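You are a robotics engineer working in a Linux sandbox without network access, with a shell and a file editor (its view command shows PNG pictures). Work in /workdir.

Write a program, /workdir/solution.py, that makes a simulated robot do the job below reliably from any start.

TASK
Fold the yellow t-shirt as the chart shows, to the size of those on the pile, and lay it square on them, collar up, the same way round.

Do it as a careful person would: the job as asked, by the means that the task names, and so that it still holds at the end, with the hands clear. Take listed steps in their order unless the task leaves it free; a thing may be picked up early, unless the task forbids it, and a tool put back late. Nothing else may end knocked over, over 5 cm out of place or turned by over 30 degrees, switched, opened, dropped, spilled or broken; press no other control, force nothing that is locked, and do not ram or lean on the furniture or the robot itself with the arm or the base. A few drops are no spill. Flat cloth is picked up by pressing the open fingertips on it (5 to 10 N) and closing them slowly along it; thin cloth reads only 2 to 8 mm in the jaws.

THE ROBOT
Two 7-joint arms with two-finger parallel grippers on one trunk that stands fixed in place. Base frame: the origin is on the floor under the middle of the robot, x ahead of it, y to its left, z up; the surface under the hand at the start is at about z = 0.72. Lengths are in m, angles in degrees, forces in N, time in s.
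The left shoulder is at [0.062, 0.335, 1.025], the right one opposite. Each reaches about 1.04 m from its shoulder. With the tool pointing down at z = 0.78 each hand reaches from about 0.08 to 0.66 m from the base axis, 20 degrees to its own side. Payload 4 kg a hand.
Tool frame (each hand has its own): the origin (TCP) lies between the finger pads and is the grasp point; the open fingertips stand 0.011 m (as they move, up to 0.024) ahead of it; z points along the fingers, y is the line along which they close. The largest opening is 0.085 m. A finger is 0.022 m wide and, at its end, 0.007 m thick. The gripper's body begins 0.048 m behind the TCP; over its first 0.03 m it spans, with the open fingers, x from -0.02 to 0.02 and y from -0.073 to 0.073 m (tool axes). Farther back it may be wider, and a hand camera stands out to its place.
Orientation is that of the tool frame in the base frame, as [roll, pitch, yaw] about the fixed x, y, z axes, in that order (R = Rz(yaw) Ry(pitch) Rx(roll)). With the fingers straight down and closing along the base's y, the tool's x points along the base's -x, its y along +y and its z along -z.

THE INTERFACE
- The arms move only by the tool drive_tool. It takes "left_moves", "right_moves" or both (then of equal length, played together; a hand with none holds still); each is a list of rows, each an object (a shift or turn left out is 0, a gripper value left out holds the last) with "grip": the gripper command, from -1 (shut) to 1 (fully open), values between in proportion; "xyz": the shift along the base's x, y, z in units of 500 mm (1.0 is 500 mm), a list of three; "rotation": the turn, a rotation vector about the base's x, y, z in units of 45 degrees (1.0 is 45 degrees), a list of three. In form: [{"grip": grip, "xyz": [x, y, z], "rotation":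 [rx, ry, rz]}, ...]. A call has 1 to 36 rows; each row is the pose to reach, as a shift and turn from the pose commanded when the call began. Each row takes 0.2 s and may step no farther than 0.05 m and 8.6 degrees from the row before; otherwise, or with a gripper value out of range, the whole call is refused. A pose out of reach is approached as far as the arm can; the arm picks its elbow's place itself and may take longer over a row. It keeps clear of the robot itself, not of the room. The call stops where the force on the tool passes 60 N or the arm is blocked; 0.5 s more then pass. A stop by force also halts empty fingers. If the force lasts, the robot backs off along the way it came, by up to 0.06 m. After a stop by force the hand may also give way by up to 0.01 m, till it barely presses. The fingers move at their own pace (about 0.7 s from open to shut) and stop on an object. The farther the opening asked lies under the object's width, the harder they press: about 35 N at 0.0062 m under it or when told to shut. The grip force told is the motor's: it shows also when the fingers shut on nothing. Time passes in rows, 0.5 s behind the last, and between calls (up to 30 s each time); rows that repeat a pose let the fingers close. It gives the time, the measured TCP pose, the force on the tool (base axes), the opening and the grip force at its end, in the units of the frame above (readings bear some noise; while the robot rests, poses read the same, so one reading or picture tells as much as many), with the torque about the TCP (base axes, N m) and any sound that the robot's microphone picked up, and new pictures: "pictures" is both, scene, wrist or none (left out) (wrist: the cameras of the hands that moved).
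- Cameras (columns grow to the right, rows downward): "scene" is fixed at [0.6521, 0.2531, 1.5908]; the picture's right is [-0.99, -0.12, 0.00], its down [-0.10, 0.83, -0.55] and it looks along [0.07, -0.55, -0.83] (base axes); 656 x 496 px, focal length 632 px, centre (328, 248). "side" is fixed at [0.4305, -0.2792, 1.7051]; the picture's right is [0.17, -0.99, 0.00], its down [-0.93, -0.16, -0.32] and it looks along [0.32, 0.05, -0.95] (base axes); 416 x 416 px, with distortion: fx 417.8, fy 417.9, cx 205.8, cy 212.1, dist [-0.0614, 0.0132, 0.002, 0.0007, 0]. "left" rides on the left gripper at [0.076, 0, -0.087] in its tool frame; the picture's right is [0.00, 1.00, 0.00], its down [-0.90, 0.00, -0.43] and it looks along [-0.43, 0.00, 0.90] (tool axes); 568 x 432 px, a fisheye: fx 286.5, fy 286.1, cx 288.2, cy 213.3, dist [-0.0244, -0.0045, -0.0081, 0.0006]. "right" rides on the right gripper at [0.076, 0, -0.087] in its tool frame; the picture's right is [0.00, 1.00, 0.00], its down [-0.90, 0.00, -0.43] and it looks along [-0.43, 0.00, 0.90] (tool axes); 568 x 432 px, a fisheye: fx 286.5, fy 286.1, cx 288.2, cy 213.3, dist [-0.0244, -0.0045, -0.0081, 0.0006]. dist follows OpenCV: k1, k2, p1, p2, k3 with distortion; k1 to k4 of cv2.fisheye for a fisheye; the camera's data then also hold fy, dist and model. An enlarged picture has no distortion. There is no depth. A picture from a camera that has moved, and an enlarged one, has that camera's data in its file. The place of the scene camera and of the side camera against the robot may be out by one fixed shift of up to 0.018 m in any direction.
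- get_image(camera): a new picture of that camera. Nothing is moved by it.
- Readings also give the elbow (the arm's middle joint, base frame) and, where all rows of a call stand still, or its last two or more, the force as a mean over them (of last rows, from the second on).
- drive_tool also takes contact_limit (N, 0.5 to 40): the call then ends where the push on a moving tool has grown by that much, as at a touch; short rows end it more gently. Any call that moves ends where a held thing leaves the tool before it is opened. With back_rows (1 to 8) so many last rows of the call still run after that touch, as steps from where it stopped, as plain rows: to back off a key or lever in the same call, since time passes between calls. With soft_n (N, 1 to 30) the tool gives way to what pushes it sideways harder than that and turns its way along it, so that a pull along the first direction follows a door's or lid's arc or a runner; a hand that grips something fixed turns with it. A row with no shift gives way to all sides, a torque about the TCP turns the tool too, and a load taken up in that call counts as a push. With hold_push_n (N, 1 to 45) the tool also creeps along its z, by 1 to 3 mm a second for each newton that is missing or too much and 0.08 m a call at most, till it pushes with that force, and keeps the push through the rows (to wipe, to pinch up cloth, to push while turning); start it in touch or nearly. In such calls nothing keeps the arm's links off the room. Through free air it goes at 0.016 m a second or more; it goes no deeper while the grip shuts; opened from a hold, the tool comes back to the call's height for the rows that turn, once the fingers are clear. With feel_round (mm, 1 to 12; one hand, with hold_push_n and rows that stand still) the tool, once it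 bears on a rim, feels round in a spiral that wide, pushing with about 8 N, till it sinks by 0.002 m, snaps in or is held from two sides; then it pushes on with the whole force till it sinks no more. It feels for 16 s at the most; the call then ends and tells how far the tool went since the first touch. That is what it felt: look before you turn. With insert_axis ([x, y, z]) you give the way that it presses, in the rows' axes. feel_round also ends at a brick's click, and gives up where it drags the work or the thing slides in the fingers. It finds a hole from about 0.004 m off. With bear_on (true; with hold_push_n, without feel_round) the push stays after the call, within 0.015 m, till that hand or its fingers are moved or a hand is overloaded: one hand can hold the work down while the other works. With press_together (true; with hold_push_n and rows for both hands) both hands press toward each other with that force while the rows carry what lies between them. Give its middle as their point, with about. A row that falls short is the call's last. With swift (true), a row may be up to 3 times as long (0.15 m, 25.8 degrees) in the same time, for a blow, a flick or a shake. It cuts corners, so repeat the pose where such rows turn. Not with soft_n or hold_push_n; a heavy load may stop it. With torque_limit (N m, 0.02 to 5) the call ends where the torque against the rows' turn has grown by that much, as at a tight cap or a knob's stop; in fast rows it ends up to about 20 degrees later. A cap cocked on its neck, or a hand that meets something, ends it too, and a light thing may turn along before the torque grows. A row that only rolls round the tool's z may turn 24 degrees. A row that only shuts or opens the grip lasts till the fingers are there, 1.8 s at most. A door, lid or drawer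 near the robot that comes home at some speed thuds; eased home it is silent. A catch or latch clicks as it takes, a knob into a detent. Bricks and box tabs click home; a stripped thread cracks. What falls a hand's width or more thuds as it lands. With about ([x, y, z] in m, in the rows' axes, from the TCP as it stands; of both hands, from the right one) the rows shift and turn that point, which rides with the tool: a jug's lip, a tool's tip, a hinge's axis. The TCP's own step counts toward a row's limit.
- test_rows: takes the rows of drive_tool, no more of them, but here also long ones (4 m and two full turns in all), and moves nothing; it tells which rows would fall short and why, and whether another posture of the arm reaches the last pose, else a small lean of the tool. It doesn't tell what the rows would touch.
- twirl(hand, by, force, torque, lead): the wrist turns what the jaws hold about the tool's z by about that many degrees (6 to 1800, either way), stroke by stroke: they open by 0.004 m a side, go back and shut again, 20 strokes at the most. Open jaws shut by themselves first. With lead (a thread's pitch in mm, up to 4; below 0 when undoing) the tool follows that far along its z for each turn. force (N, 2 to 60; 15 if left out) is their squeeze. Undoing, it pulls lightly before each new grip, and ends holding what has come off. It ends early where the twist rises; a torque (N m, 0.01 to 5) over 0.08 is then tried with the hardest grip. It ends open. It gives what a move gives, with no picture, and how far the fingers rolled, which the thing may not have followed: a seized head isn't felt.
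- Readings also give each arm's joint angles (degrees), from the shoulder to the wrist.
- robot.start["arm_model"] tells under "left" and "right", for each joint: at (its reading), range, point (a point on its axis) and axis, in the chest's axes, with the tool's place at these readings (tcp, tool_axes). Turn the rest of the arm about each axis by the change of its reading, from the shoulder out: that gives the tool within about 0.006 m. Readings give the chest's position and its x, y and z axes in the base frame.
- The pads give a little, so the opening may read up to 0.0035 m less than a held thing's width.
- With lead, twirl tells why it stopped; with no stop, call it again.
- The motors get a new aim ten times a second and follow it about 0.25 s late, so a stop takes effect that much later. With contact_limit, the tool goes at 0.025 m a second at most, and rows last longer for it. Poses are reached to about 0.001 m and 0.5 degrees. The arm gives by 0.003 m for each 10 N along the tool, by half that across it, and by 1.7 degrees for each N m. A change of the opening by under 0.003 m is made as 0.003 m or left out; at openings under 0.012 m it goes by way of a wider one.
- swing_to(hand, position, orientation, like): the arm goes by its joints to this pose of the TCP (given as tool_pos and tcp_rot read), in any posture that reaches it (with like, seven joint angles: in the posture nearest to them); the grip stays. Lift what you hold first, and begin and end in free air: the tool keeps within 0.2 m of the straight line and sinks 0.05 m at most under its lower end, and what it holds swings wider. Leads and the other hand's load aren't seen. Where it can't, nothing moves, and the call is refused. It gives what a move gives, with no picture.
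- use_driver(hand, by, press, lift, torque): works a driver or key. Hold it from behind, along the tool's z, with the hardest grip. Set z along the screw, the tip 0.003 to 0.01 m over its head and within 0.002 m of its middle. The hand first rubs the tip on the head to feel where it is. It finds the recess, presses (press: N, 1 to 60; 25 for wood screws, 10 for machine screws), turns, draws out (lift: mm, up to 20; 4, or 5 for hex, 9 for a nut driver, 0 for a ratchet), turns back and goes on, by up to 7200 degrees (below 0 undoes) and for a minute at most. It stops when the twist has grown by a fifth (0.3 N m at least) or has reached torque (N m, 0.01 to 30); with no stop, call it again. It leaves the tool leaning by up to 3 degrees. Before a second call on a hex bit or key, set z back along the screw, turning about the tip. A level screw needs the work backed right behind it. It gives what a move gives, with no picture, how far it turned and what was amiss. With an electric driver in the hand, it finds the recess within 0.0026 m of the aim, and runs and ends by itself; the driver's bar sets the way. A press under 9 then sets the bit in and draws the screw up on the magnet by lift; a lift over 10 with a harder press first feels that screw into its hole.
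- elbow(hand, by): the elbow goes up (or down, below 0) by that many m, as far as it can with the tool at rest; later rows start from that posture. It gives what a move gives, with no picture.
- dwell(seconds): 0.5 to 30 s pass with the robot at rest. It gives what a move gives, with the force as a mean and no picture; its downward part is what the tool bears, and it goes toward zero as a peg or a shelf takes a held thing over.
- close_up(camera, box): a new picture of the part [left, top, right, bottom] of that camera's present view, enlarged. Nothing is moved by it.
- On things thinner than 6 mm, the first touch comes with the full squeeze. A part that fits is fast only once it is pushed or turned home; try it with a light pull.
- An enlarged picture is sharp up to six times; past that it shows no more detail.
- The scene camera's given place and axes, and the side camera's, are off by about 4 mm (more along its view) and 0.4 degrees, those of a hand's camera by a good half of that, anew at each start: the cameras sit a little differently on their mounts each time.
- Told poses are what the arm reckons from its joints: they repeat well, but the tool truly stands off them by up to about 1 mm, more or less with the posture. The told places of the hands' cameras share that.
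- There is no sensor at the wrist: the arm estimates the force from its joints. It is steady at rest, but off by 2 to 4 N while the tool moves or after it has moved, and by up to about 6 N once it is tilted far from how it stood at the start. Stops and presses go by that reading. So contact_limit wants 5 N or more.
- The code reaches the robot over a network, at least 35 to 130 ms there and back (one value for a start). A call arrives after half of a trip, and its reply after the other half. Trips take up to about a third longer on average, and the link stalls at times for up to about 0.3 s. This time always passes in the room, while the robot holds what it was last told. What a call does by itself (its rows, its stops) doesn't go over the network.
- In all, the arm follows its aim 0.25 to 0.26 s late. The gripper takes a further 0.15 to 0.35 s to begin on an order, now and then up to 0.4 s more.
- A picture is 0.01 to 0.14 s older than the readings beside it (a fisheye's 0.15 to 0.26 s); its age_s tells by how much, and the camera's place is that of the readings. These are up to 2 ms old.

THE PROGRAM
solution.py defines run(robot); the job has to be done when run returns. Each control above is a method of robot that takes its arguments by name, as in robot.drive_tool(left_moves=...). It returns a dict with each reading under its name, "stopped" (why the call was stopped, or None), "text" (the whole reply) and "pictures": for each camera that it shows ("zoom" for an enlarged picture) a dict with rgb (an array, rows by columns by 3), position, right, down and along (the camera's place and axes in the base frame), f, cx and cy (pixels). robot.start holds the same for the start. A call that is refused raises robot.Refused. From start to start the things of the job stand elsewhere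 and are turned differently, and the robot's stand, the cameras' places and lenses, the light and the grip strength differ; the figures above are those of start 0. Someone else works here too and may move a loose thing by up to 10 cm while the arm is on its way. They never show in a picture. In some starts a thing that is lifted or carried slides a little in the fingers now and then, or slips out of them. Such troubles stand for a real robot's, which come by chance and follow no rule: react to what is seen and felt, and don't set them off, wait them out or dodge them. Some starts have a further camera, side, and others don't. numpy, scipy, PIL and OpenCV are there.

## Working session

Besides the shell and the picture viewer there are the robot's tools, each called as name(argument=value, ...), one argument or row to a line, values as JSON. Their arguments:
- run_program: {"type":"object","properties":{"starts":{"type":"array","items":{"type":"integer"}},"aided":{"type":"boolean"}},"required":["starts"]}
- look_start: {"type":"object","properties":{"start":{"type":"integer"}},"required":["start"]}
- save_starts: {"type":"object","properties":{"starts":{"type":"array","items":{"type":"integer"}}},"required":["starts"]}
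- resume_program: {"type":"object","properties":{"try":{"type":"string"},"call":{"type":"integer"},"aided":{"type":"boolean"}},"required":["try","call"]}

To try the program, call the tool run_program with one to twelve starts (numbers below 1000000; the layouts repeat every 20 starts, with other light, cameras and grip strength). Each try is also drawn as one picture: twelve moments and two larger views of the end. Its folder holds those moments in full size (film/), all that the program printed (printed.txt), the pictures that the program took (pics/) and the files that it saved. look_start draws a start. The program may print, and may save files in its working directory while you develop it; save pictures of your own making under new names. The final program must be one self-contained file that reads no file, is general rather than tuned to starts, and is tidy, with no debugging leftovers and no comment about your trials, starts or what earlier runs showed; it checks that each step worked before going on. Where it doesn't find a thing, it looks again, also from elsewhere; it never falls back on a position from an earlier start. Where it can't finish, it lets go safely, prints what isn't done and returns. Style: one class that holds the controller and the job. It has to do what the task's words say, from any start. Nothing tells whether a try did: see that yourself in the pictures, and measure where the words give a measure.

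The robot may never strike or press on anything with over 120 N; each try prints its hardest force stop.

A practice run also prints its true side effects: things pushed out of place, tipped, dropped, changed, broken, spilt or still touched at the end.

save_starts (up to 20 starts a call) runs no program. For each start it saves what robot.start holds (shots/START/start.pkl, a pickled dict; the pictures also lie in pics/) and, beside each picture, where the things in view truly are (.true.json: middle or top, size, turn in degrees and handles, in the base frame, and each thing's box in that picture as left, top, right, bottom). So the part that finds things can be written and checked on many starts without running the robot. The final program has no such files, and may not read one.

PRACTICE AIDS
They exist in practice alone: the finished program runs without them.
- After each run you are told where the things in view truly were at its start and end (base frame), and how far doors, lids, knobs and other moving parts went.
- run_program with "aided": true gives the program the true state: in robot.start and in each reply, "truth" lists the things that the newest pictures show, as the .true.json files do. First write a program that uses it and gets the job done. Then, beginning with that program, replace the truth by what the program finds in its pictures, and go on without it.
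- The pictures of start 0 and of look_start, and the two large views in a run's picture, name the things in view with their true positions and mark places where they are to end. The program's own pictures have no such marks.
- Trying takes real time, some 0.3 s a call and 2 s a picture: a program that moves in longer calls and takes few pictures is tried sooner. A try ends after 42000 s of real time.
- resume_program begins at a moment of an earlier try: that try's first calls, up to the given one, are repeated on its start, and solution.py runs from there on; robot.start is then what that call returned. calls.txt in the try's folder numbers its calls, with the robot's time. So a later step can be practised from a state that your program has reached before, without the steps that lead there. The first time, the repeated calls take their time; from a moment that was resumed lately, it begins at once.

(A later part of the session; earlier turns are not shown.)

View /tmp/a.png

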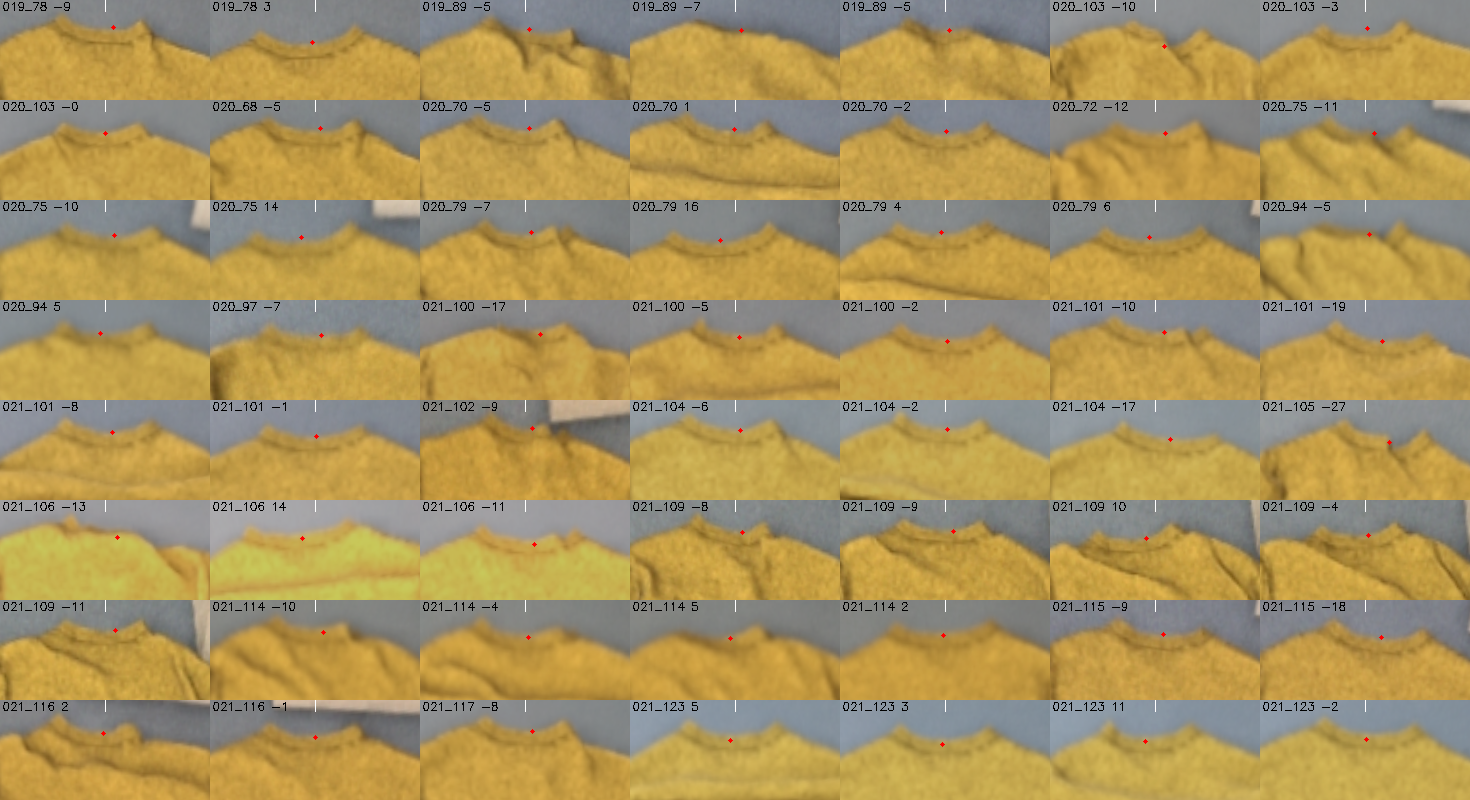

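```bash
cd /workdir && wc -l src/*.py && cat src/00_head.py src/10_vision.py
```

```text
  241 src/00_head.py
  341 src/10_vision.py
  147 src/20_motion.py
   78 src/30_survey.py
  293 src/40_spread.py
  340 src/50_fold.py
   26 src/60_job.py
 1466 total
"""Spread a crumpled t-shirt, fold it as the chart shows and lay it on the pile."""
import itertools
import math
from collections import namedtuple

import cv2
import numpy as np
from scipy import ndimage, optimize
from scipy.spatial.transform import Rotation

TABLE_Z = 0.72
HANDS = ("left", "right")
SIDE = {"left": 1, "right": -1}
OTHER = {"left": "right", "right": "left"}
SHOULDER = {"left": np.array([0.06, 0.33, 1.025]), "right": np.array([0.06, -0.33, 1.025])}
UPPER_ARM, FOREARM, WRIST_TO_TIP = 0.4208, 0.3143, 0.3333
CAMERA_ON_TOOL = np.array([0.076, 0.0, -0.087])
CAMERA_TILT = 25.4
WIDE = 0.085
PRESS = 0.0007
UP = np.array([0.0, 0.0, 1.0])

PILE_SIZE = (0.229, 0.189)
PILE_HEIGHT = 0.041
# The left half of a folded shirt's outline, as (toward the collar, to the left) from its middle.
FOLDED = np.array([(-0.115, 0), (-0.111, 0.083), (0.089, 0.093), (0.098, 0.065), (0.111, 0.048), (0.099, 0)])
SHIRT_LENGTH = 0.447
SHIRT_HALF = 0.155
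SLEEVE_TIP = (0.338, 0.26)
# A sleeve that ends nearer to the middle than this is tucked under, and needs a narrower crease to stay within the fold.
SHORT_SLEEVE = 0.178
HEAP_AREA = 0.04
HANG_HEIGHT = 0.48
CREASE = 0.092
# How far from the middle the hands aim each side's crease, at the hem and at the sleeve; and the hem's from the collar.
SIDE_CREASES = {-1: (0.091, 0.100), 1: (0.084, 0.091)}
HEM_CREASE = 0.252
CLAMP_INSET = 0.033
TAUTEN = 0.004
# How far the packet veers, in degrees, as it is drawn onto the pile.
VEER = -3
MOST_LAYS = 14
MOST_FOLDINGS = 6
# After so many seconds, a shirt that lies on the pile is not taken off again to be folded better.
PATIENCE = 1100
# The left half of the flat shirt's body, as (from the hem, from the middle): hem, armpit, shoulder, collar.
BODY = np.array([(0, 0), (0, SHIRT_HALF), (0.262, SHIRT_HALF), (0.398, 0.13), (0.432, 0.055), (SHIRT_LENGTH, 0.045), (0.436, 0)])
SHIRT = np.vstack([BODY[:3], [(0.25, 0.22), SLEEVE_TIP], BODY[3:]])
PRINT_AT = (0.305, 0.02)

# A hand's pose: the point between its fingertips; the heading of its camera when it stands upright; its slant
# (where the fingers point, as a level vector in degrees); its opening; the longest step of a row on the way there.
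Pose = namedtuple("Pose", "tip facing slant width step", defaults=(0.045,))
SLANTS = np.array([(x, y) for x in range(-99, 100, 3) for y in range(-99, 100, 3) if x * x + y * y <= 100 ** 2], float)

# The table seen from straight above, as masks on a grid whose cell [i, j] lies at origin + res * (i, j).
View = namedtuple("View", "origin res seen table cloth ink")
# The shirt in such a view: its mask, the places of the mask's cells, its area and the place of its print, if that shows.
Sight = namedtuple("Sight", "view mask points area ink")
# A folded shirt: the rectangle that it fills, and the places (ahead, left) of its cells in that rectangle's frame.
Box = namedtuple("Box", "frame length width points")

# The pile with the shirt on it: the sight of the whole; the places of the shirt's cells in the pile's frame, and their
# heights over the shirt's mean level; and the place of its neck, if that shows.
Stack = namedtuple("Stack", "whole points heights neck")

# A way of spreading the shirt by two corners: how far in from their tips they are pinched and how far the inner finger
# draws; how far the hands turn toward each other, and part as they let go; half their greatest distance; where in the
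# lane the near end comes to lie; whether the hands lay the shirt away from the robot; and how far they first swing it out.
Style = namedtuple("Style", "inset draw toe_in splay widest near away swing")
BY_HEAP = Style(0.018, 0.020, 20, 0, 0.20, 0.05, False, 0)
BY_CORNERS = Style(0.013, 0.016, 20, 0, 0.21, 0.02, False, 0)
BY_TOP = Style(0.013, 0.016, 20, 0, 0.21, -0.10, True, 0)
BY_HEM = Style(0.016, 0.012, 0, 40, 0.17, 0.032, False, 0.144)

# Ways of letting go, as rows of (way onward, rise, opening): one strokes the cloth's edge down, one lets it drop.
STROKE = ((0.002, 0, 0.028), (0.004, 0, 0.028), (0.006, 0, 0.028), (0.02, 0.001, 0.028), (0.04, 0.004, 0.028), (0.045, 0.04, 0.028))
DROP = ((0.002, 0, 0.02), (0.004, 0, 0.02), (0.007, 0, 0.02), (0.016, 0.002, 0.036), (0.024, 0.008, 0.05), (0.028, 0.045, 0.05))
LONG_STROKE = ((0.002, 0, 0.028), (0.004, 0.002, 0.028), (0.007, 0.004, 0.028), (0.024, 0.005, 0.028), (0.042, 0.005, 0.028), (0.06, 0.005, 0.028), (0.064, 0.05, 0.028))


class Setback(Exception):
    """A step did not work; the shirt has to be looked at afresh."""


class Miss(Setback):
    """The fingers closed without the cloth, which still lies much as it did."""


class OutOfReach(Setback):
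    """No pose was found for a step, so nothing has moved."""


def first_possible(plan, choices):
    """The plan for the first of these choices that is within reach."""
    for choice in choices[:-1]:
        try:
            return plan(choice)
        except OutOfReach:
            continue
    return plan(choices[-1])


def unit(v):
    v = np.asarray(v, float)
    return v / np.linalg.norm(v)


def along(angle):
    return np.array([math.cos(math.radians(angle)), math.sin(math.radians(angle))])


def angle_of(v):
    return math.degrees(math.atan2(v[1], v[0]))


def wrap(angle):
    return (angle + 180) % 360 - 180


def left_of(v):
    return np.array([-v[1], v[0]])


def place(frame, s, t=0.0):
    """The point s ahead and t to the left in a frame (x, y, heading)."""
    ahead = along(frame[2])
    return np.asarray(frame[:2]) + np.multiply.outer(s, ahead) + np.multiply.outer(t, left_of(ahead))


def local(frame, points):
    """Points as (ahead, left) in a frame."""
    ahead = along(frame[2])
    return (np.asarray(points) - frame[:2]) @ np.column_stack([ahead, left_of(ahead)])


def above(xy, height):
    return np.array([xy[0], xy[1], TABLE_Z + height])


def rotation_of(pose):
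    slant = Rotation.from_rotvec([pose.slant[1], -pose.slant[0], 0], degrees=True)
    return slant * Rotation.from_euler("ZX", [pose.facing, 180], degrees=True)


def finger_lead(width):
    """How far the fingertips stand ahead of the TCP at this opening."""
    return float(np.interp(width, [0, 0.02, 0.04, 0.06, WIDE], [0.0239, 0.0237, 0.0225, 0.0188, 0.011]))


def tcp_of(pose):
    return pose.tip - rotation_of(pose).apply(UP) * finger_lead(pose.width)


def shifted(pose, by, **changes):
    return pose._replace(tip=pose.tip + by, **changes)


def blend(a, b, f):
    return Pose(*(start + (end - start) * f for start, end in zip(a, b)))


def height_of(pose):
    """How high the fingers' lowest corner is."""
    return pose.tip[2] - TABLE_Z - np.abs(rotation_of(pose).as_matrix()[2, :2]) @ [0.011, pose.width / 2 + 0.007]


def resting(pose, xy, height, **changes):
    """The pose with the middle of the fingers over xy and their lowest corner this high."""
    pose = pose._replace(tip=above(xy, 0), **changes)
    return shifted(pose, UP * (height - height_of(pose)))


def bearing(hand, point):
    return angle_of(np.asarray(point)[:2] - SHOULDER[hand][:2])


def distance(hand, points):
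    return np.linalg.norm(np.asarray(points)[..., :2] - SHOULDER[hand][:2], axis=-1)


def arm_axis(hand, tip, slants):
    """For each slant, points along the arm with its elbow up, the wrist's distance from the shoulder, and the points' radii."""
    tilt = np.radians(np.linalg.norm(slants, axis=-1, keepdims=True))
    fingers = np.hstack([np.radians(slants) * np.sinc(tilt / math.pi), -np.cos(tilt)])
    wrist = tip - fingers * WRIST_TO_TIP
    span = np.linalg.norm(wrist - SHOULDER[hand], axis=1, keepdims=True)
    ahead = (wrist - SHOULDER[hand]) / span
    upward = UP - ahead * ahead[:, 2:]
    cosine = np.clip((UPPER_ARM ** 2 + span ** 2 - FOREARM ** 2) / (2 * UPPER_ARM * span), -1, 1)
    elbow = SHOULDER[hand] + UPPER_ARM * (cosine * ahead + np.sqrt(1 - cosine ** 2) * upward / np.linalg.norm(upward, axis=1, keepdims=True))
    points = [SHOULDER[hand] + (elbow - SHOULDER[hand]) * f for f in (0, 0.6, 0.8)]
    points += [elbow + (wrist - elbow) * f for f in (0, 0.25, 0.5, 0.75)]
    points += [tip - fingers * back for back in (WRIST_TO_TIP, 0.26, 0.19, 0.12, 0.06)]
    return np.stack(points, 1), span[:, 0], np.array([0.06] * 10 + [0.072, 0.04])


def strain(hand, tip, slants, other=None):
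    """For each slant, how much the arm minds it at this point, beside the other hand's pose; infinite where it can't."""
    points, span, radii = arm_axis(hand, tip, slants)
    cost = np.where((span > 0.3) & (span < 0.726), 600 * np.maximum(span - 0.69, 0) + 300 * np.maximum(0.38 - span, 0), np.inf)
    if other:
        apart = np.linalg.norm(points[:, :, None] - arm_axis(OTHER[hand], other.tip, other.slant[None])[0][0], axis=-1)
        gap = (apart - radii - radii[:, None]).min((1, 2))
        cost += np.where(gap > 0, 800 * np.maximum(0.035 - gap, 0), np.inf)
    return cost


def reach(hand, xy, height, facing, slant, most=66, step=0.045, other=None):
    """A shut hand's pose over xy within the arm's reach, with a slant as near to this one as can be."""
    slants = SLANTS[np.linalg.norm(SLANTS, axis=1) <= most]
    cost = strain(hand, above(xy, height + 0.008), slants, other) + np.linalg.norm(slants - slant, axis=1)
    if np.isinf(cost.min()):
        raise OutOfReach(f"the {hand} hand does not reach {np.round(xy, 2)}")
    return resting(Pose(None, facing, slants[np.argmin(cost)], 0.0, step), xy, height)


def far_first(spots):
    """The hands, beginning with the one that has to stretch more."""
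    return sorted(spots, key=lambda hand: -distance(hand, spots[hand]))


def reach_together(wishes, most=66, step=0.045):
    """Poses for the hands' wishes (xy, height, facing, slant); the nearer hand makes way for the farther one."""
    poses = {}
    for hand in far_first({hand: wish[0] for hand, wish in wishes.items()}):
        poses[hand] = reach(hand, *wishes[hand], most, step, poses.get(OTHER[hand]))
    return poses


def gripper_points(pose):
    """Points on the outside of a gripper with its camera."""
    back = np.arange(0, 0.15, 0.012)
    half = np.interp(back, [0, 0.04, 0.065, 0.10, 0.15], [pose.width / 2 + 0.007, pose.width / 2 + 0.025, 0.072, 0.072, 0.045])
    thick = np.interp(back, [0.05, 0.07, 0.10, 0.12], [0.012, 0.022, 0.022, 0.045])
    points = [np.column_stack([x * thick, y * half, -back]) for x in (-1, 1) for y in (-1, -0.5, 0, 0.5, 1)]
    return pose.tip + rotation_of(pose).apply(np.vstack([*points, [(0.10, y, -0.10) for y in (-0.03, 0, 0.03)]]))


def gap_between(a, b):
    return np.linalg.norm(gripper_points(a)[:, None] - gripper_points(b), axis=-1).min()


# ---- pictures ----

def project(picture, points):
    """Where points fall in a hand's picture (column, row), and whether they show there clear of the fingers."""
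    offset = points - picture["position"]
    x, y, z = (offset @ picture[axis] for axis in ("right", "down", "along"))
    if picture.get("model") == "fisheye":
        radius = np.hypot(x, y) + 1e-9
        theta = np.arctan2(radius, z)
        scale = theta * np.polyval([*picture["dist"][::-1], 1], theta ** 2) / radius
        shown = theta < 0.95
    else:
        scale = 1 / np.maximum(z, 0.01)
        shown = z > 0.01
    column = picture["f"] * x * scale + picture["cx"]
    row = picture.get("fy", picture["f"]) * y * scale + picture["cy"]
    rows, columns = picture["rgb"].shape[:2]
    shown &= (column > 1) & (column < columns - 2) & (row > 1) & (row < rows - 2)
    if picture.get("fingers_shut"):
        shown &= y < 0.125 * z + 0.7 * np.maximum(np.abs(x) - 0.2 * z, 0)
    else:
        shown &= (y < 0.125 * z) | ((np.abs(x) < 0.30 * z) & (y < 0.38 * z))
    return column, row, shown


def top_view(picture, centre, half, res, height=0.002):
    """Sort what a picture shows on the plane at this height into table, yellow cloth and the blue of a print."""
    origin = np.asarray(centre, float) - half
    steps = np.arange(round(2 * half / res) + 1) * res
    x, y = np.meshgrid(origin[0] + steps, origin[1] + steps, indexing="ij")
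    column, row, seen = project(picture, np.dstack([x, y, np.full_like(x, TABLE_Z + height)]))
    rgb = cv2.GaussianBlur(picture["rgb"].astype(np.float32), (0, 0), 0.9)
    rgb = cv2.remap(rgb, column.astype(np.float32), row.astype(np.float32), cv2.INTER_LINEAR)
    if not seen.any():
        return View(origin, res, seen, seen, seen, seen)
    blueness = np.log((rgb[..., 2] + 4) / (rgb[..., 0] + 4))
    light = rgb[..., 0] / np.percentile(rgb[..., 0][seen], 70)
    bluest = np.sort(blueness[seen & (light > 0.45)])
    level = bluest[max(len(bluest) // 2, len(bluest) - round(0.08 / res ** 2))]
    return View(origin, res, seen, seen & (np.abs(blueness - level) < 0.10) & (light > 0.3),
                seen & (blueness < level - 0.58), seen & (blueness > level + 0.22))


def shade_of(picture):
    return np.log(cv2.GaussianBlur(picture["rgb"].astype(np.float32).sum(2), (0, 0), 0.7) + 10)


def laid_out(image, picture, places, height):
    """What an image, taken as this picture was, shows at these places on the plane at this height."""
    points = np.dstack([places, np.full(places.shape[:2], TABLE_Z + height)])
    return cv2.remap(image, *np.float32(project(picture, points)[:2]), cv2.INTER_LINEAR)


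def relief(pictures, view):
    """The height of the cloth at each cell of a view: that at which the pictures' grain agrees best, where it does agree."""
    def blurred(image, sigma):
        return cv2.GaussianBlur(image, (0, 0), sigma)

    def on_cloth(picture, flat, height):
        camera = picture["position"]
        behind = camera[:2] + (places - camera[:2]) / (1 - height / (camera[2] - TABLE_Z))
        return sample(flat, flat.cloth | ~flat.seen, behind) > 0.5

    places = cells_of(view, np.ones_like(view.seen)).reshape(*view.seen.shape, 2)
    flats = [top_view(picture, places.mean((0, 1)), 0.3, view.res, 0) for picture in pictures]
    flats = [flat._replace(cloth=morph(ndimage.binary_fill_holes(flat.cloth | flat.ink), cv2.MORPH_DILATE, 1)) for flat in flats]
    grains = [shade - blurred(shade, 4) for shade in map(shade_of, pictures)]
    heights = np.arange(0.02, 0.13, 0.002)
    agreement = []
    for height in heights:
        seen = [laid_out(grain, picture, places, height) for picture, grain in zip(pictures, grains)]
        seen = [grain / np.sqrt(blurred(grain ** 2, 2) + 1e-5) for grain in seen]
        inside = np.all([on_cloth(picture, flat, height) for picture, flat in zip(pictures, flats)], 0)
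        agreement.append(inside * blurred(np.mean([a * b for a, b in itertools.combinations(seen, 2)], 0), 2.8))
    return ndimage.median_filter(np.where(np.max(agreement, 0) > 0.25, heights[np.argmax(agreement, 0)], 0.0), 3)


def find_neck(pictures, frame, height):
    """Where in a folded shirt's frame the back of its neck lies, going by the dark seam of its collar; None if that does not show."""
    steps = np.arange(-160, 160) * 0.001
    places = place(frame, *np.meshgrid(steps, steps, indexing="ij"))
    shade = np.mean([laid_out(shade_of(picture), picture, places, height) for picture in pictures], 0)
    bends = [1000 * ndimage.gaussian_filter(shade, 1.7, order) for order in ((2, 0), (1, 1), (0, 2))]
    arc = np.radians(np.linspace(-85, 85, 41))
    best = (0.72, None)
    for half, depth, pointed, turn in itertools.product((48, 53, 58), (50, 57, 64), (0.2, 0.7), (-12, 0, 12)):
        seam = place((0, 0, turn), depth * (1 - np.cos(arc) + pointed * np.cos(arc) * (1 - np.cos(arc))) - 59, half * np.sin(arc))
        score = 0
        for (i, j), (a, b) in zip(np.round(seam).astype(int), map(unit, np.gradient(seam, axis=0))):
            window = np.s_[205 + i:295 + i, 100 + j:220 + j]
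            score += np.tanh(b * b * bends[0][window] - 2 * a * b * bends[1][window] + a * a * bends[2][window]) / len(arc)
        if score.max() > best[0]:
            best = (score.max(), steps[np.add(np.unravel_index(score.argmax(), score.shape), (205, 100))])
    return best[1]


def stack_in(pictures, pile):
    """The pile and what lies on it. The cameras' error in height is taken out by going from the shirt's own level."""
    view = top_view(pictures[-1], pile[:2], 0.2, 0.002, PILE_HEIGHT + 0.01)
    whole, heights = sight_of(view, view.cloth | view.ink), relief(pictures, view)
    raised = whole.mask & (heights > PILE_HEIGHT + 0.011)
    if raised.sum() < 1500:
        return Stack(whole, np.zeros((0, 2)), np.zeros(0), None)
    level = np.median(heights[raised])
    shirt = ndimage.binary_fill_holes(largest(morph(whole.mask & (heights > level - 0.018), cv2.MORPH_OPEN, 3)))
    return Stack(whole, local(pile, cells_of(view, shirt)), heights[shirt] - level, find_neck(pictures, pile, level - 0.004))


def disc(radius):
    size = 2 * max(1, round(radius)) + 1
    return cv2.getStructuringElement(cv2.MORPH_ELLIPSE, (size, size))


def morph(mask, operation, radius):
    return cv2.morphologyEx(mask.astype(np.uint8), operation, disc(radius)) > 0


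def cells_of(view, mask):
    return view.origin + view.res * np.argwhere(mask)


def sample(view, image, points):
    index = np.moveaxis((np.asarray(points) - view.origin) / view.res, -1, 0)
    return ndimage.map_coordinates(image.astype(np.float32), index.reshape(2, -1), order=1).reshape(index.shape[1:])


def distances_from(view, mask):
    """How far each cell lies outside a mask; below 0 inside it."""
    return (ndimage.distance_transform_edt(~mask) - ndimage.distance_transform_edt(mask)) * view.res


def hull_mask(view, points):
    corners = cv2.convexHull(np.round(16 * (points - view.origin) / view.res).astype(np.int32)[:, ::-1].copy())
    return cv2.fillConvexPoly(np.zeros(view.seen.shape, np.uint8), corners, 1, shift=4) > 0


def largest(mask):
    labels, count = ndimage.label(mask)
    return labels == 1 + np.argmax(np.bincount(labels.ravel())[1:]) if count else mask


def rectangle(frame, length, width):
    return place(frame, np.array([1, 1, -1, -1]) * length / 2, np.array([1, -1, -1, 1]) * width / 2)


def best_frame(cost, guess):
    simplex = guess + np.vstack([np.zeros(3), np.diag([0.01, 0.01, 5])])
    return optimize.minimize(cost, guess, method="Nelder-Mead", options={"initial_simplex": simplex, "xatol": 1e-3, "fatol": 1e-4}).x


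def outline(half, spacing=0.008):
    """Points along the outline that has this left half, and the outward direction at each."""
    corners = np.vstack([half, half[-2::-1] * (1, -1)])
    points, normals = [], []
    for a, b in zip(corners, corners[1:]):
        count = math.ceil(np.linalg.norm(b - a) / spacing)
        points += [a + (b - a) * (k + 0.5) / count for k in range(count)]
        normals += [left_of(unit(b - a))] * count
    return np.array(points), np.array(normals)


def find_pile(picture, centre, half, res):
    """The frame (middle, heading of the collar) of the printed thing that has a folded shirt's outline, and its fit."""
    view = top_view(picture, centre, half, res, PILE_HEIGHT - 0.011)
    solid = ndimage.binary_fill_holes(view.cloth | view.ink)
    blurred = cv2.GaussianBlur(solid.astype(np.float32), (0, 0), 0.005 / res)
    points, normals = outline(FOLDED)
    camera = picture["position"]

    def fit(frame):
        edge, outward = place(frame, *points.T), place((0, 0, frame[2]), *normals.T)
        foot = (camera[:2] - edge) * 0.02 / (camera[2] - TABLE_Z)
        edge += foot * ((foot * outward).sum(1) > 0)[:, None]
        return np.mean(sample(view, blurred, edge - 0.007 * outward) - sample(view, blurred, edge + 0.007 * outward))

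    best = (None, 0.0)
    prints, count = ndimage.label(morph(view.ink & morph(solid, cv2.MORPH_ERODE, 0.02 / res), cv2.MORPH_DILATE, 0.012 / res))
    for label in range(1, count + 1):
        spot = cells_of(view, prints == label).mean(0)
        guess = max((np.append(place((*spot, heading), s, t), heading) for heading in range(-180, 180, 10)
                     for s in (0.048, 0.063) for t in (-0.02, -0.005)), key=fit)
        frame = best_frame(lambda frame: -fit(frame), guess)
        if fit(frame) > best[1]:
            best = (frame, fit(frame))
    return best


def pile_mask(view, picture, pile):
    """The cells of a view of the table that the pile covers or hides."""
    corners = rectangle(pile, PILE_SIZE[0] + 0.02, PILE_SIZE[1] + 0.02)
    camera = picture["position"]
    spread = (camera[2] - TABLE_Z) / (camera[2] - TABLE_Z - PILE_HEIGHT)
    return hull_mask(view, np.vstack([corners, camera[:2] + (corners - camera[:2]) * spread]))


def front_edge(view, top, beside):
    """The table's edge toward the robot, as a frame on it that heads into the table."""
    points = cells_of(view, top & morph(beside, cv2.MORPH_DILATE, 1.5))
    points = points[np.linalg.norm(points, axis=1) < 0.9]
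    best = np.zeros(len(points), bool)
    for heading in np.arange(-80, 80, 0.5):
        depth = points @ along(heading)
        counts, bins = np.histogram(depth, np.arange(0.0, 0.8, 0.008))
        near = np.abs(depth - bins[np.argmax(counts)] - 0.004) < 0.008
        if near.sum() > best.sum():
            best = near
    if best.sum() * view.res < 0.3:
        return None
    middle = points[best].mean(0)
    normal = np.linalg.svd(points[best] - middle, full_matrices=False)[2][1]
    return np.append(middle, angle_of(normal * np.sign(normal @ middle)))


def plan_lane(view, room, edge, pile, shirt):
    """Where to spread the shirt: the frame of its hem at which both hands have the most reach and room to spare."""
    hems = np.stack(np.meshgrid(np.arange(0.3, 0.8, 0.005), np.arange(-0.7, 0.7, 0.005)), -1).reshape(-1, 2)
    hems = hems[np.abs(local(edge, hems)[:, 0] - 0.07) < 0.12]
    beside = (*pile[:2], edge[2])
    hems = hems[local(beside, hems)[:, 1] * np.sign(local(beside, shirt)[1]) > 0.2]
    s, t = (grid.ravel() for grid in np.meshgrid(np.linspace(0, SHIRT_LENGTH, 12), np.linspace(-1, 1, 7)))
    body, sleeves = (t * np.interp(s, [0.0, 0.18, 0.34, SHIRT_LENGTH], half) for half in ([0.175, 0.175, 0.165, 0.06], [0.175, 0.2, 0.24, 0.1]))
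    best = (-np.inf, None)
    for heading in range(-44, 41, 4):
        def at(s, t):
            return hems + place((0, 0, heading), s, t)

        def clearance(t):
            return sample(view, room, hems[:, None] + place((0, 0, heading), s, t)).min(1)

        lay = [1.045 - distance(hand, at(SHIRT_LENGTH - 0.03, SIDE[hand] * 0.135)) for hand in HANDS]
        pick = [0.98 - distance(hand, at(0.31, SIDE[hand] * 0.135)) for hand in HANDS]
        fold = [1.0 - np.min([np.maximum(distance(hand, at(0.02, side * 0.14)), distance(OTHER[hand], at(0.335, side * 0.215)))
                               for hand in HANDS], 0) for side in (1, -1)]
        inside = [local(edge, at(0, side * SHIRT_HALF))[:, 0] - 0.005 for side in (1, -1)]
        spare = clearance(sleeves) + 0.01
        clear = [2 * clearance(body), np.maximum(spare, 0.5 * spare)]
        margins = np.array([np.min(margin, 0) for margin in (lay, pick, fold, inside, clear)])
        askew = np.radians(np.abs(np.degrees(np.arctan2(*at(0.2, 0).T[::-1])) - heading))
        score = np.minimum(margins.min(0), 0.025) + 4 * np.minimum(margins.min(0), 0.005) - 0.03 * askew ** 2
        score += 0.2 * np.minimum(margins, [[0.06], [0.1], [0.1], [0.04], [0.06]]).sum(0)
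        if score.max() > best[0]:
            best = (score.max(), np.append(hems[np.argmax(score)], heading))
    return best[1]


def sight_of(view, cloth):
    """The largest piece of this cloth."""
    mask = ndimage.binary_fill_holes(largest(morph(cloth, cv2.MORPH_OPEN, 2)))
    ink = cells_of(view, largest(view.ink & morph(mask, cv2.MORPH_ERODE, 2)))
    return Sight(view, mask, cells_of(view, mask), mask.sum() * view.res ** 2, ink.mean(0) if len(ink) * view.res ** 2 > 2e-4 else None)


def widest_pair(points):
    """The two points of an outline that lie farthest apart."""
    hull = cv2.convexHull(points.astype(np.float32))[:, 0].astype(float)
    i, j = np.unravel_index(np.argmax(np.linalg.norm(hull[:, None] - hull, axis=2)), (len(hull),) * 2)
    return hull[i], hull[j]


def corner_at(points, tip):
    """A corner of the cloth: its tip, and the heading in which it sticks out."""
    return tip, angle_of(tip - points[np.linalg.norm(points - tip, axis=1) < 0.04].mean(0))


def corner_toward(points, heading):
    return corner_at(points, points[np.argmax(points @ along(heading))])


def outermost(points, s, side):
    """How far to this side points (s, t) reach at this station."""
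    near = np.abs(points[:, 0] - s) < 0.006
    return (side * points[near, 1]).max() if near.any() else 0.0


def end_of(points, t, end):
    """How far ahead (end 1) or back (end -1) points (s, t) reach on this line."""
    return end * outermost(points[:, ::-1], t, end)


def match_shirt(sight):
    """The frame of the flat shirt whose outline best follows the cloth's, if only in part, and the length over which it does."""
    res, half, middle = 0.005, 66, 0.22
    shrink = sight.view.res / res
    small = cv2.GaussianBlur(cv2.resize(sight.mask.astype(np.float32), None, fx=shrink, fy=shrink, interpolation=cv2.INTER_AREA), (0, 0), 0.8)
    places = sight.view.origin + (np.moveaxis(np.indices(small.shape), 0, -1) + 0.5) * res - sight.view.res / 2
    points, normals = outline(SHIRT - (middle, 0), res)
    best = (None, -np.inf)
    for heading in range(-180, 180, 4):
        def cells(points):
            return np.round(place((0, 0, heading), *points.T) / res + half).astype(np.int32)

        kernel = cv2.fillPoly(np.zeros((2 * half + 1,) * 2, np.float32), [cells(points)[:, ::-1].copy()], 5 * res ** 2)
        for inside in (1, -1):
            np.add.at(kernel, tuple(cells(points - inside * 0.008 * normals).T), inside * res)
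        score = cv2.filter2D(small, -1, kernel, borderType=cv2.BORDER_CONSTANT) - 5 * sight.area
        if sight.ink is not None:
            print_at = places + place((0, 0, heading), PRINT_AT[0] - middle, PRINT_AT[1])
            score -= 5 * np.maximum(np.linalg.norm(print_at - sight.ink, axis=2) - 0.03, 0)
        cell = np.unravel_index(score.argmax(), score.shape)
        if score[cell] > best[1]:
            best = (np.append(place((*places[cell], heading), -middle), heading), score[cell])
    return best


def fit_shirt(sight, heading, sides=(1, -1)):
    """The frame (middle of the hem, heading of the collar) of a shirt whose named sides lie spread, and its outline's error."""
    outside = distances_from(sight.view, sight.mask)
    across = np.linspace(-0.12 if -1 in sides else -0.06, 0.12 if 1 in sides else 0.06, 17)
    s = np.concatenate([*(np.linspace(0.05, 0.22, 9) for _ in sides), np.interp(np.abs(across), BODY[:2:-1, 1], BODY[:2:-1, 0])])
    t = np.concatenate([*(np.full(9, side * SHIRT_HALF) for side in sides), across])

    def offsets(frame):
        return sample(sight.view, outside, place(frame, s, t))

    def cost(frame):
        return np.log1p((offsets(frame) / 0.006) ** 2).mean()

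    guesses = []
    for turned in heading + np.arange(-40, 41, 5):
        frame = (*sight.points.mean(0), turned)
        guesses.append(np.append(place(frame, local(frame, sight.points)[:, 0].max() - SHIRT_LENGTH, -0.04 * sum(sides)), turned))
    frame = best_frame(cost, min(guesses, key=cost))
    return frame, math.sqrt(np.mean(offsets(frame) ** 2))


def fit_box(points, heading):
    """The rectangle that best fits a folded thing lying about this way."""
    def extent(turned):
        return np.percentile(local((0, 0, turned), points), [2, 98], axis=0)

    heading = min(heading + np.arange(-40, 40.5, 0.5), key=lambda turned: np.prod(np.diff(extent(turned), axis=0)))
    low, high = extent(heading)
    frame = np.append(place((0, 0, heading), *(low + high) / 2), heading)
    return Box(frame, *(high - low) / 0.96, local(frame, points))


def overhang(box):
    """How far a box's points stand out over it: behind it, to its right, ahead of it and to its left."""
    return np.concatenate([-box.points.min(0), box.points.max(0)]) - np.tile([box.length, box.width], 2) / 2
```

```bash
cd /workdir && cat src/20_motion.py src/30_survey.py
```

```text
def is_face_up(stack):
    return stack.whole.ink is not None and len(stack.points) > 5000


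def edges_of(stack):
    """How far the shirt reaches out over the pile's edges, at two places each: behind, to the right, ahead and to the left."""
    behind, ahead = ([end * end_of(stack.points, t, end) - s for t in (-0.055, 0.055)] for end, s in ((-1, 0.114), (1, 0.104)))
    right, left = ([outermost(stack.points, s, side) - 0.094 for s in (-0.07, 0.05)] for side in (-1, 1))
    return np.array([behind, right, ahead, left])


class ShirtFolder:
    def __init__(self, robot):
        self.robot = robot
        self.reply = robot.start
        self.aim = {hand: self.measured(hand, WIDE) for hand in HANDS}
        self.ahead = {hand: bearing(hand, self.aim[hand].tip) for hand in HANDS}
        self.edge = self.pile = self.lane = self.room = self.shirt_at = None
        self.heaped = True

    # ---- moving the arms ----

    def measured(self, hand, width):
        rot = Rotation.from_euler("xyz", self.reply[hand + "_tcp_rot"], degrees=True)
        fingers = rot.apply(UP)
        slant = along(angle_of(fingers)) * math.degrees(math.acos(np.clip(-fingers[2], -1, 1)))
        pose = Pose(np.array(self.reply[hand + "_tool_pos"]) + fingers * finger_lead(width), 0.0, slant, width)
        facing = -(rotation_of(pose).inv() * rot).as_rotvec(degrees=True)[2]
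        return pose._replace(facing=bearing(hand, pose.tip) + wrap(facing - bearing(hand, pose.tip)))

    def drive(self, rows, **options):
        """Send rows of poses; True if they all ran and the hands got to the last."""
        moves = {}
        for hand, poses in rows.items():
            start = self.aim[hand]
            moves[hand + "_moves"] = [
                {"grip": float(np.clip(2 * pose.width / WIDE - 1, -1, 1)),
                 "xyz": ((tcp_of(pose) - tcp_of(start)) / 0.5).tolist(),
                 "rotation": ((rotation_of(pose) * rotation_of(start).inv()).as_rotvec() / (math.pi / 4)).tolist()}
                for pose in poses]
        self.reply = self.robot.drive_tool(**moves, **options)
        arrived = not self.reply["stopped"]
        for hand, poses in rows.items():
            got = self.measured(hand, poses[-1].width)
            arrived &= np.linalg.norm(got.tip - poses[-1].tip) < 0.025
            arrived &= (rotation_of(got) * rotation_of(poses[-1]).inv()).magnitude() < 0.15
        for hand, poses in rows.items():
            self.aim[hand] = poses[-1] if arrived and not options else self.measured(hand, poses[-1].width)
        return bool(arrived)

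    @staticmethod
    def rows_needed(a, b):
        turn = 4 * max((rotation_of(blend(a, b, f + 0.25)) * rotation_of(blend(a, b, f)).inv()).magnitude() for f in (0, 0.375, 0.75))
        sway = 0.024 * turn + 1.6 * abs(finger_lead(b.width) - finger_lead(a.width))
        way = np.linalg.norm(b.tip - a.tip)
        return max(1, math.ceil(max(way / b.step, (way + sway) / 0.049, turn / 0.143) - 1e-6))

    def move(self, paths, **options):
        """Take the hands through their poses in step with each other."""
        rows = {hand: [] for hand in paths}
        last = {hand: self.aim[hand] for hand in paths}
        for i in range(max(len(path) for path in paths.values())):
            goal = {hand: path[min(i, len(path) - 1)] for hand, path in paths.items()}
            count = max(self.rows_needed(last[hand], goal[hand]) for hand in paths)
            for hand in paths:
                rows[hand] += [blend(last[hand], goal[hand], (k + 1) / count) for k in range(count)]
            last = goal
        total = len(next(iter(rows.values())))
        return all(self.drive({hand: poses[i:i + 36] for hand, poses in rows.items()}, **options)
                   for i in range(0, total, 36))

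    def go(self, paths, **options):
        if not self.move(paths, **options):
            raise Setback(self.reply["stopped"] or "an arm fell short")

    def travel(self, paths):
        """Take the hands up and then through free air to these poses; one after the other where the arms are in each other's way."""
        def arrives(hands):
            return self.move({hand: [self.clear_of_table(hand), *paths[hand]] for hand in hands})

        if arrives(paths) or any(not self.reply["stopped"] and all([arrives([hand]) for hand in HANDS]) for _ in range(2)):
            return
        raise Setback(self.reply["stopped"] or "an arm fell short")

    def go_pairs(self, *pairs):
        self.go({hand: [pair[hand] for pair in pairs] for hand in HANDS})

    def swing(self, hand, pose):
        """Go to a pose in free air with the elbow up, where it is clear of the walls and of the other arm."""
        like = [-SIDE[hand] * bearing(hand, pose.tip), 15, 0, 85, 0, 55, 0]
        try:
            self.reply = self.robot.swing_to(hand=hand, position=tcp_of(pose._replace(width=self.aim[hand].width)).tolist(),
                                             orientation=rotation_of(pose).as_euler("xyz", degrees=True).tolist(), like=like)
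        except self.robot.Refused:
            return False
        self.aim[hand] = self.measured(hand, self.aim[hand].width)
        return not self.reply["stopped"]

    def straighten(self, hand):
        """Bring the elbow back up where it has wandered to the side."""
        if abs(self.reply[hand + "_joint angles"][2]) > 35:
            self.swing(hand, self.aim[hand])

    @staticmethod
    def camera_pose(position, heading, pitch):
        """The pose that puts a hand's camera here, looking pitch degrees up from straight down."""
        pose = Pose(np.array(position), heading, along(heading) * (pitch + CAMERA_TILT), WIDE)
        return shifted(pose, -rotation_of(pose).apply(CAMERA_ON_TOOL - UP * finger_lead(WIDE)))

    def picture(self, hand):
        return {**self.robot.get_image(camera=hand)["pictures"][hand], "fingers_shut": self.aim[hand].width < 0.01}

    def parked(self, hand, busy):
        """A pose of waiting, well to its own side of the place where the other hand is busy."""
        aside = max(local(self.edge, busy)[1] + SIDE[hand] * 0.45, local(self.edge, self.pile[:2])[1] - 0.38)
        aside -= local(self.edge, SHOULDER[hand][:2])[1]
        heading = self.edge[2] + math.degrees(math.asin(np.clip(aside / 0.54, -0.95, 0.95)))
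        heading = SIDE[hand] * np.clip(SIDE[hand] * heading, -25, 60)
        return Pose(above(SHOULDER[hand][:2] + 0.54 * along(heading), 0.32), heading, 10 * along(heading), WIDE)

    def clear_of_table(self, hand):
        pose = self.aim[hand]
        return pose._replace(tip=above(pose.tip, max(0.10, pose.tip[2] - TABLE_Z)), step=0.045)

    def from_pile(self, points):
        return np.linalg.norm(np.maximum(np.abs(local(self.pile, points)) - np.array(PILE_SIZE) / 2, 0), axis=-1)

    def clear_of_pile(self, pose, by=0.006):
        points = gripper_points(pose)
        return not ((self.from_pile(points[:, :2]) < 0.012) & (points[:, 2] < TABLE_Z + PILE_HEIGHT + by)).any()

    def clearance(self, pose):
        """How far the gripper keeps off the chart, which leans back, and whatever else stands on the table."""
        points = gripper_points(pose)
        return (sample(*self.room, points[:, :2]) + 0.3 * (points[:, 2] - TABLE_Z)).min()

    def over_pile(self, pose):
        """The pose, raised as far as it takes to clear the pile."""
        while not self.clear_of_pile(pose):
            pose = shifted(pose, UP * 0.005)
        return pose

    @staticmethod
    def nearest_hand(*spots):
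        return min(HANDS, key=lambda hand: max(distance(hand, spot) for spot in spots))

    # ---- finding the table, the pile and the shirt ----

    def survey(self):
        """Look over the table till its edge, the pile and the shirt are found, and choose the lane for the work."""
        pictures = []
        for turned in (0, 20, -12):
            def lookout(hand, reach, pitch):
                heading = self.ahead[hand] + turned
                return self.camera_pose(above(SHOULDER[hand][:2] + reach * along(heading), 0.50), heading, pitch)

            for hand in HANDS[::-1 if turned < 0 else 1]:
                self.swing(hand, lookout(hand, 0.50, 0))
            pictures += [self.picture(hand) for hand in HANDS]
            self.move({hand: [lookout(hand, 0.58, 20)] for hand in HANDS})
            pictures += [self.picture(hand) for hand in HANDS]
            if self.map_table(pictures):
                return
        raise Setback("the table, the pile and the shirt are not all in sight")

    def map_table(self, pictures):
        centre, half, res = (0.6, 0.0), 0.95, 0.004
        pile, fit = max((find_pile(picture, centre, half, res) for picture in pictures), key=lambda found: found[1])
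        views = [top_view(picture, centre, half, res) for picture in pictures]
        view = views[0]
        table = morph(np.any([v.table for v in views], 0), cv2.MORPH_OPEN, 5)
        cloth = np.any([v.cloth | v.ink for v in views], 0)
        table &= largest(table | morph(morph(cloth, cv2.MORPH_OPEN, 3), cv2.MORPH_DILATE, 4))
        edge = front_edge(view, table, morph(np.any([v.seen & ~v.table for v in views], 0) & ~table & ~cloth, cv2.MORPH_OPEN, 4))
        if fit < 0.5 or edge is None:
            return False
        inward = local(edge, cells_of(view, np.ones_like(table)))[:, 0].reshape(table.shape)
        labels, _ = ndimage.label(cloth & (inward > -0.05) & (inward < 0.62))
        on_table = np.isin(labels, labels[morph(table, cv2.MORPH_DILATE, 3) & (labels > 0)])
        shirt = sight_of(view, on_table & ~np.any([pile_mask(view, picture, pile) for picture in pictures], 0))
        if shirt.area < 0.008:
            return False
        taken = morph((inward > 0.03) & ~table & ~on_table, cv2.MORPH_OPEN, 5)
        blocked = taken | hull_mask(view, rectangle(pile, PILE_SIZE[0] + 0.01, PILE_SIZE[1] + 0.01))
        self.pile, self.edge, self.shirt_at = pile, edge, shirt.points.mean(0)
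        self.room = view, distances_from(view, taken & np.any([v.seen for v in views], 0))
        self.lane = plan_lane(view, distances_from(view, blocked), edge, pile, self.shirt_at)
        return True

    def look_from(self, hand, xy, height, heading, pitch):
        self.travel({hand: [self.camera_pose(above(xy, height), heading, pitch)], OTHER[hand]: [self.parked(OTHER[hand], xy)]})
        for arm in HANDS:
            self.straighten(arm)
        self.reply = self.robot.dwell(seconds=0.5)
        return self.picture(hand)

    def shirt_in(self, picture, middle, thick):
        view = top_view(picture, middle, 0.45, 0.002, thick)
        return sight_of(view, (view.cloth | view.ink) & ~pile_mask(view, picture, self.pile))

    def see_shirt(self, middle=None, thick=0.004, height=0.54):
        """The shirt from above, looked for round this place, else in the lane, and then all over the table."""
        middle = place(self.lane, 0.21) if middle is None else middle
        for _ in range(2):
            xy = middle - 0.26 * height * along(self.lane[2])
            sight = self.shirt_in(self.look_from(self.nearest_hand(middle), xy, height, self.lane[2], -3), middle, thick)
            if sight.area > 0.012:
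                return sight
            self.survey()
            middle = self.shirt_at
        raise Setback("the shirt is not in sight")

    def see_pile(self):
        hand = self.nearest_hand(self.pile)
        heading = bearing(hand, self.pile)
        return self.look_from(hand, self.pile[:2] - 0.06 * along(heading), 0.46, heading, 0)

    def find_pile_again(self):
        pile, fit = find_pile(self.see_pile(), self.pile[:2], 0.3, 0.002)
        if fit < 0.5:
            self.survey()
        else:
            self.pile = pile
```

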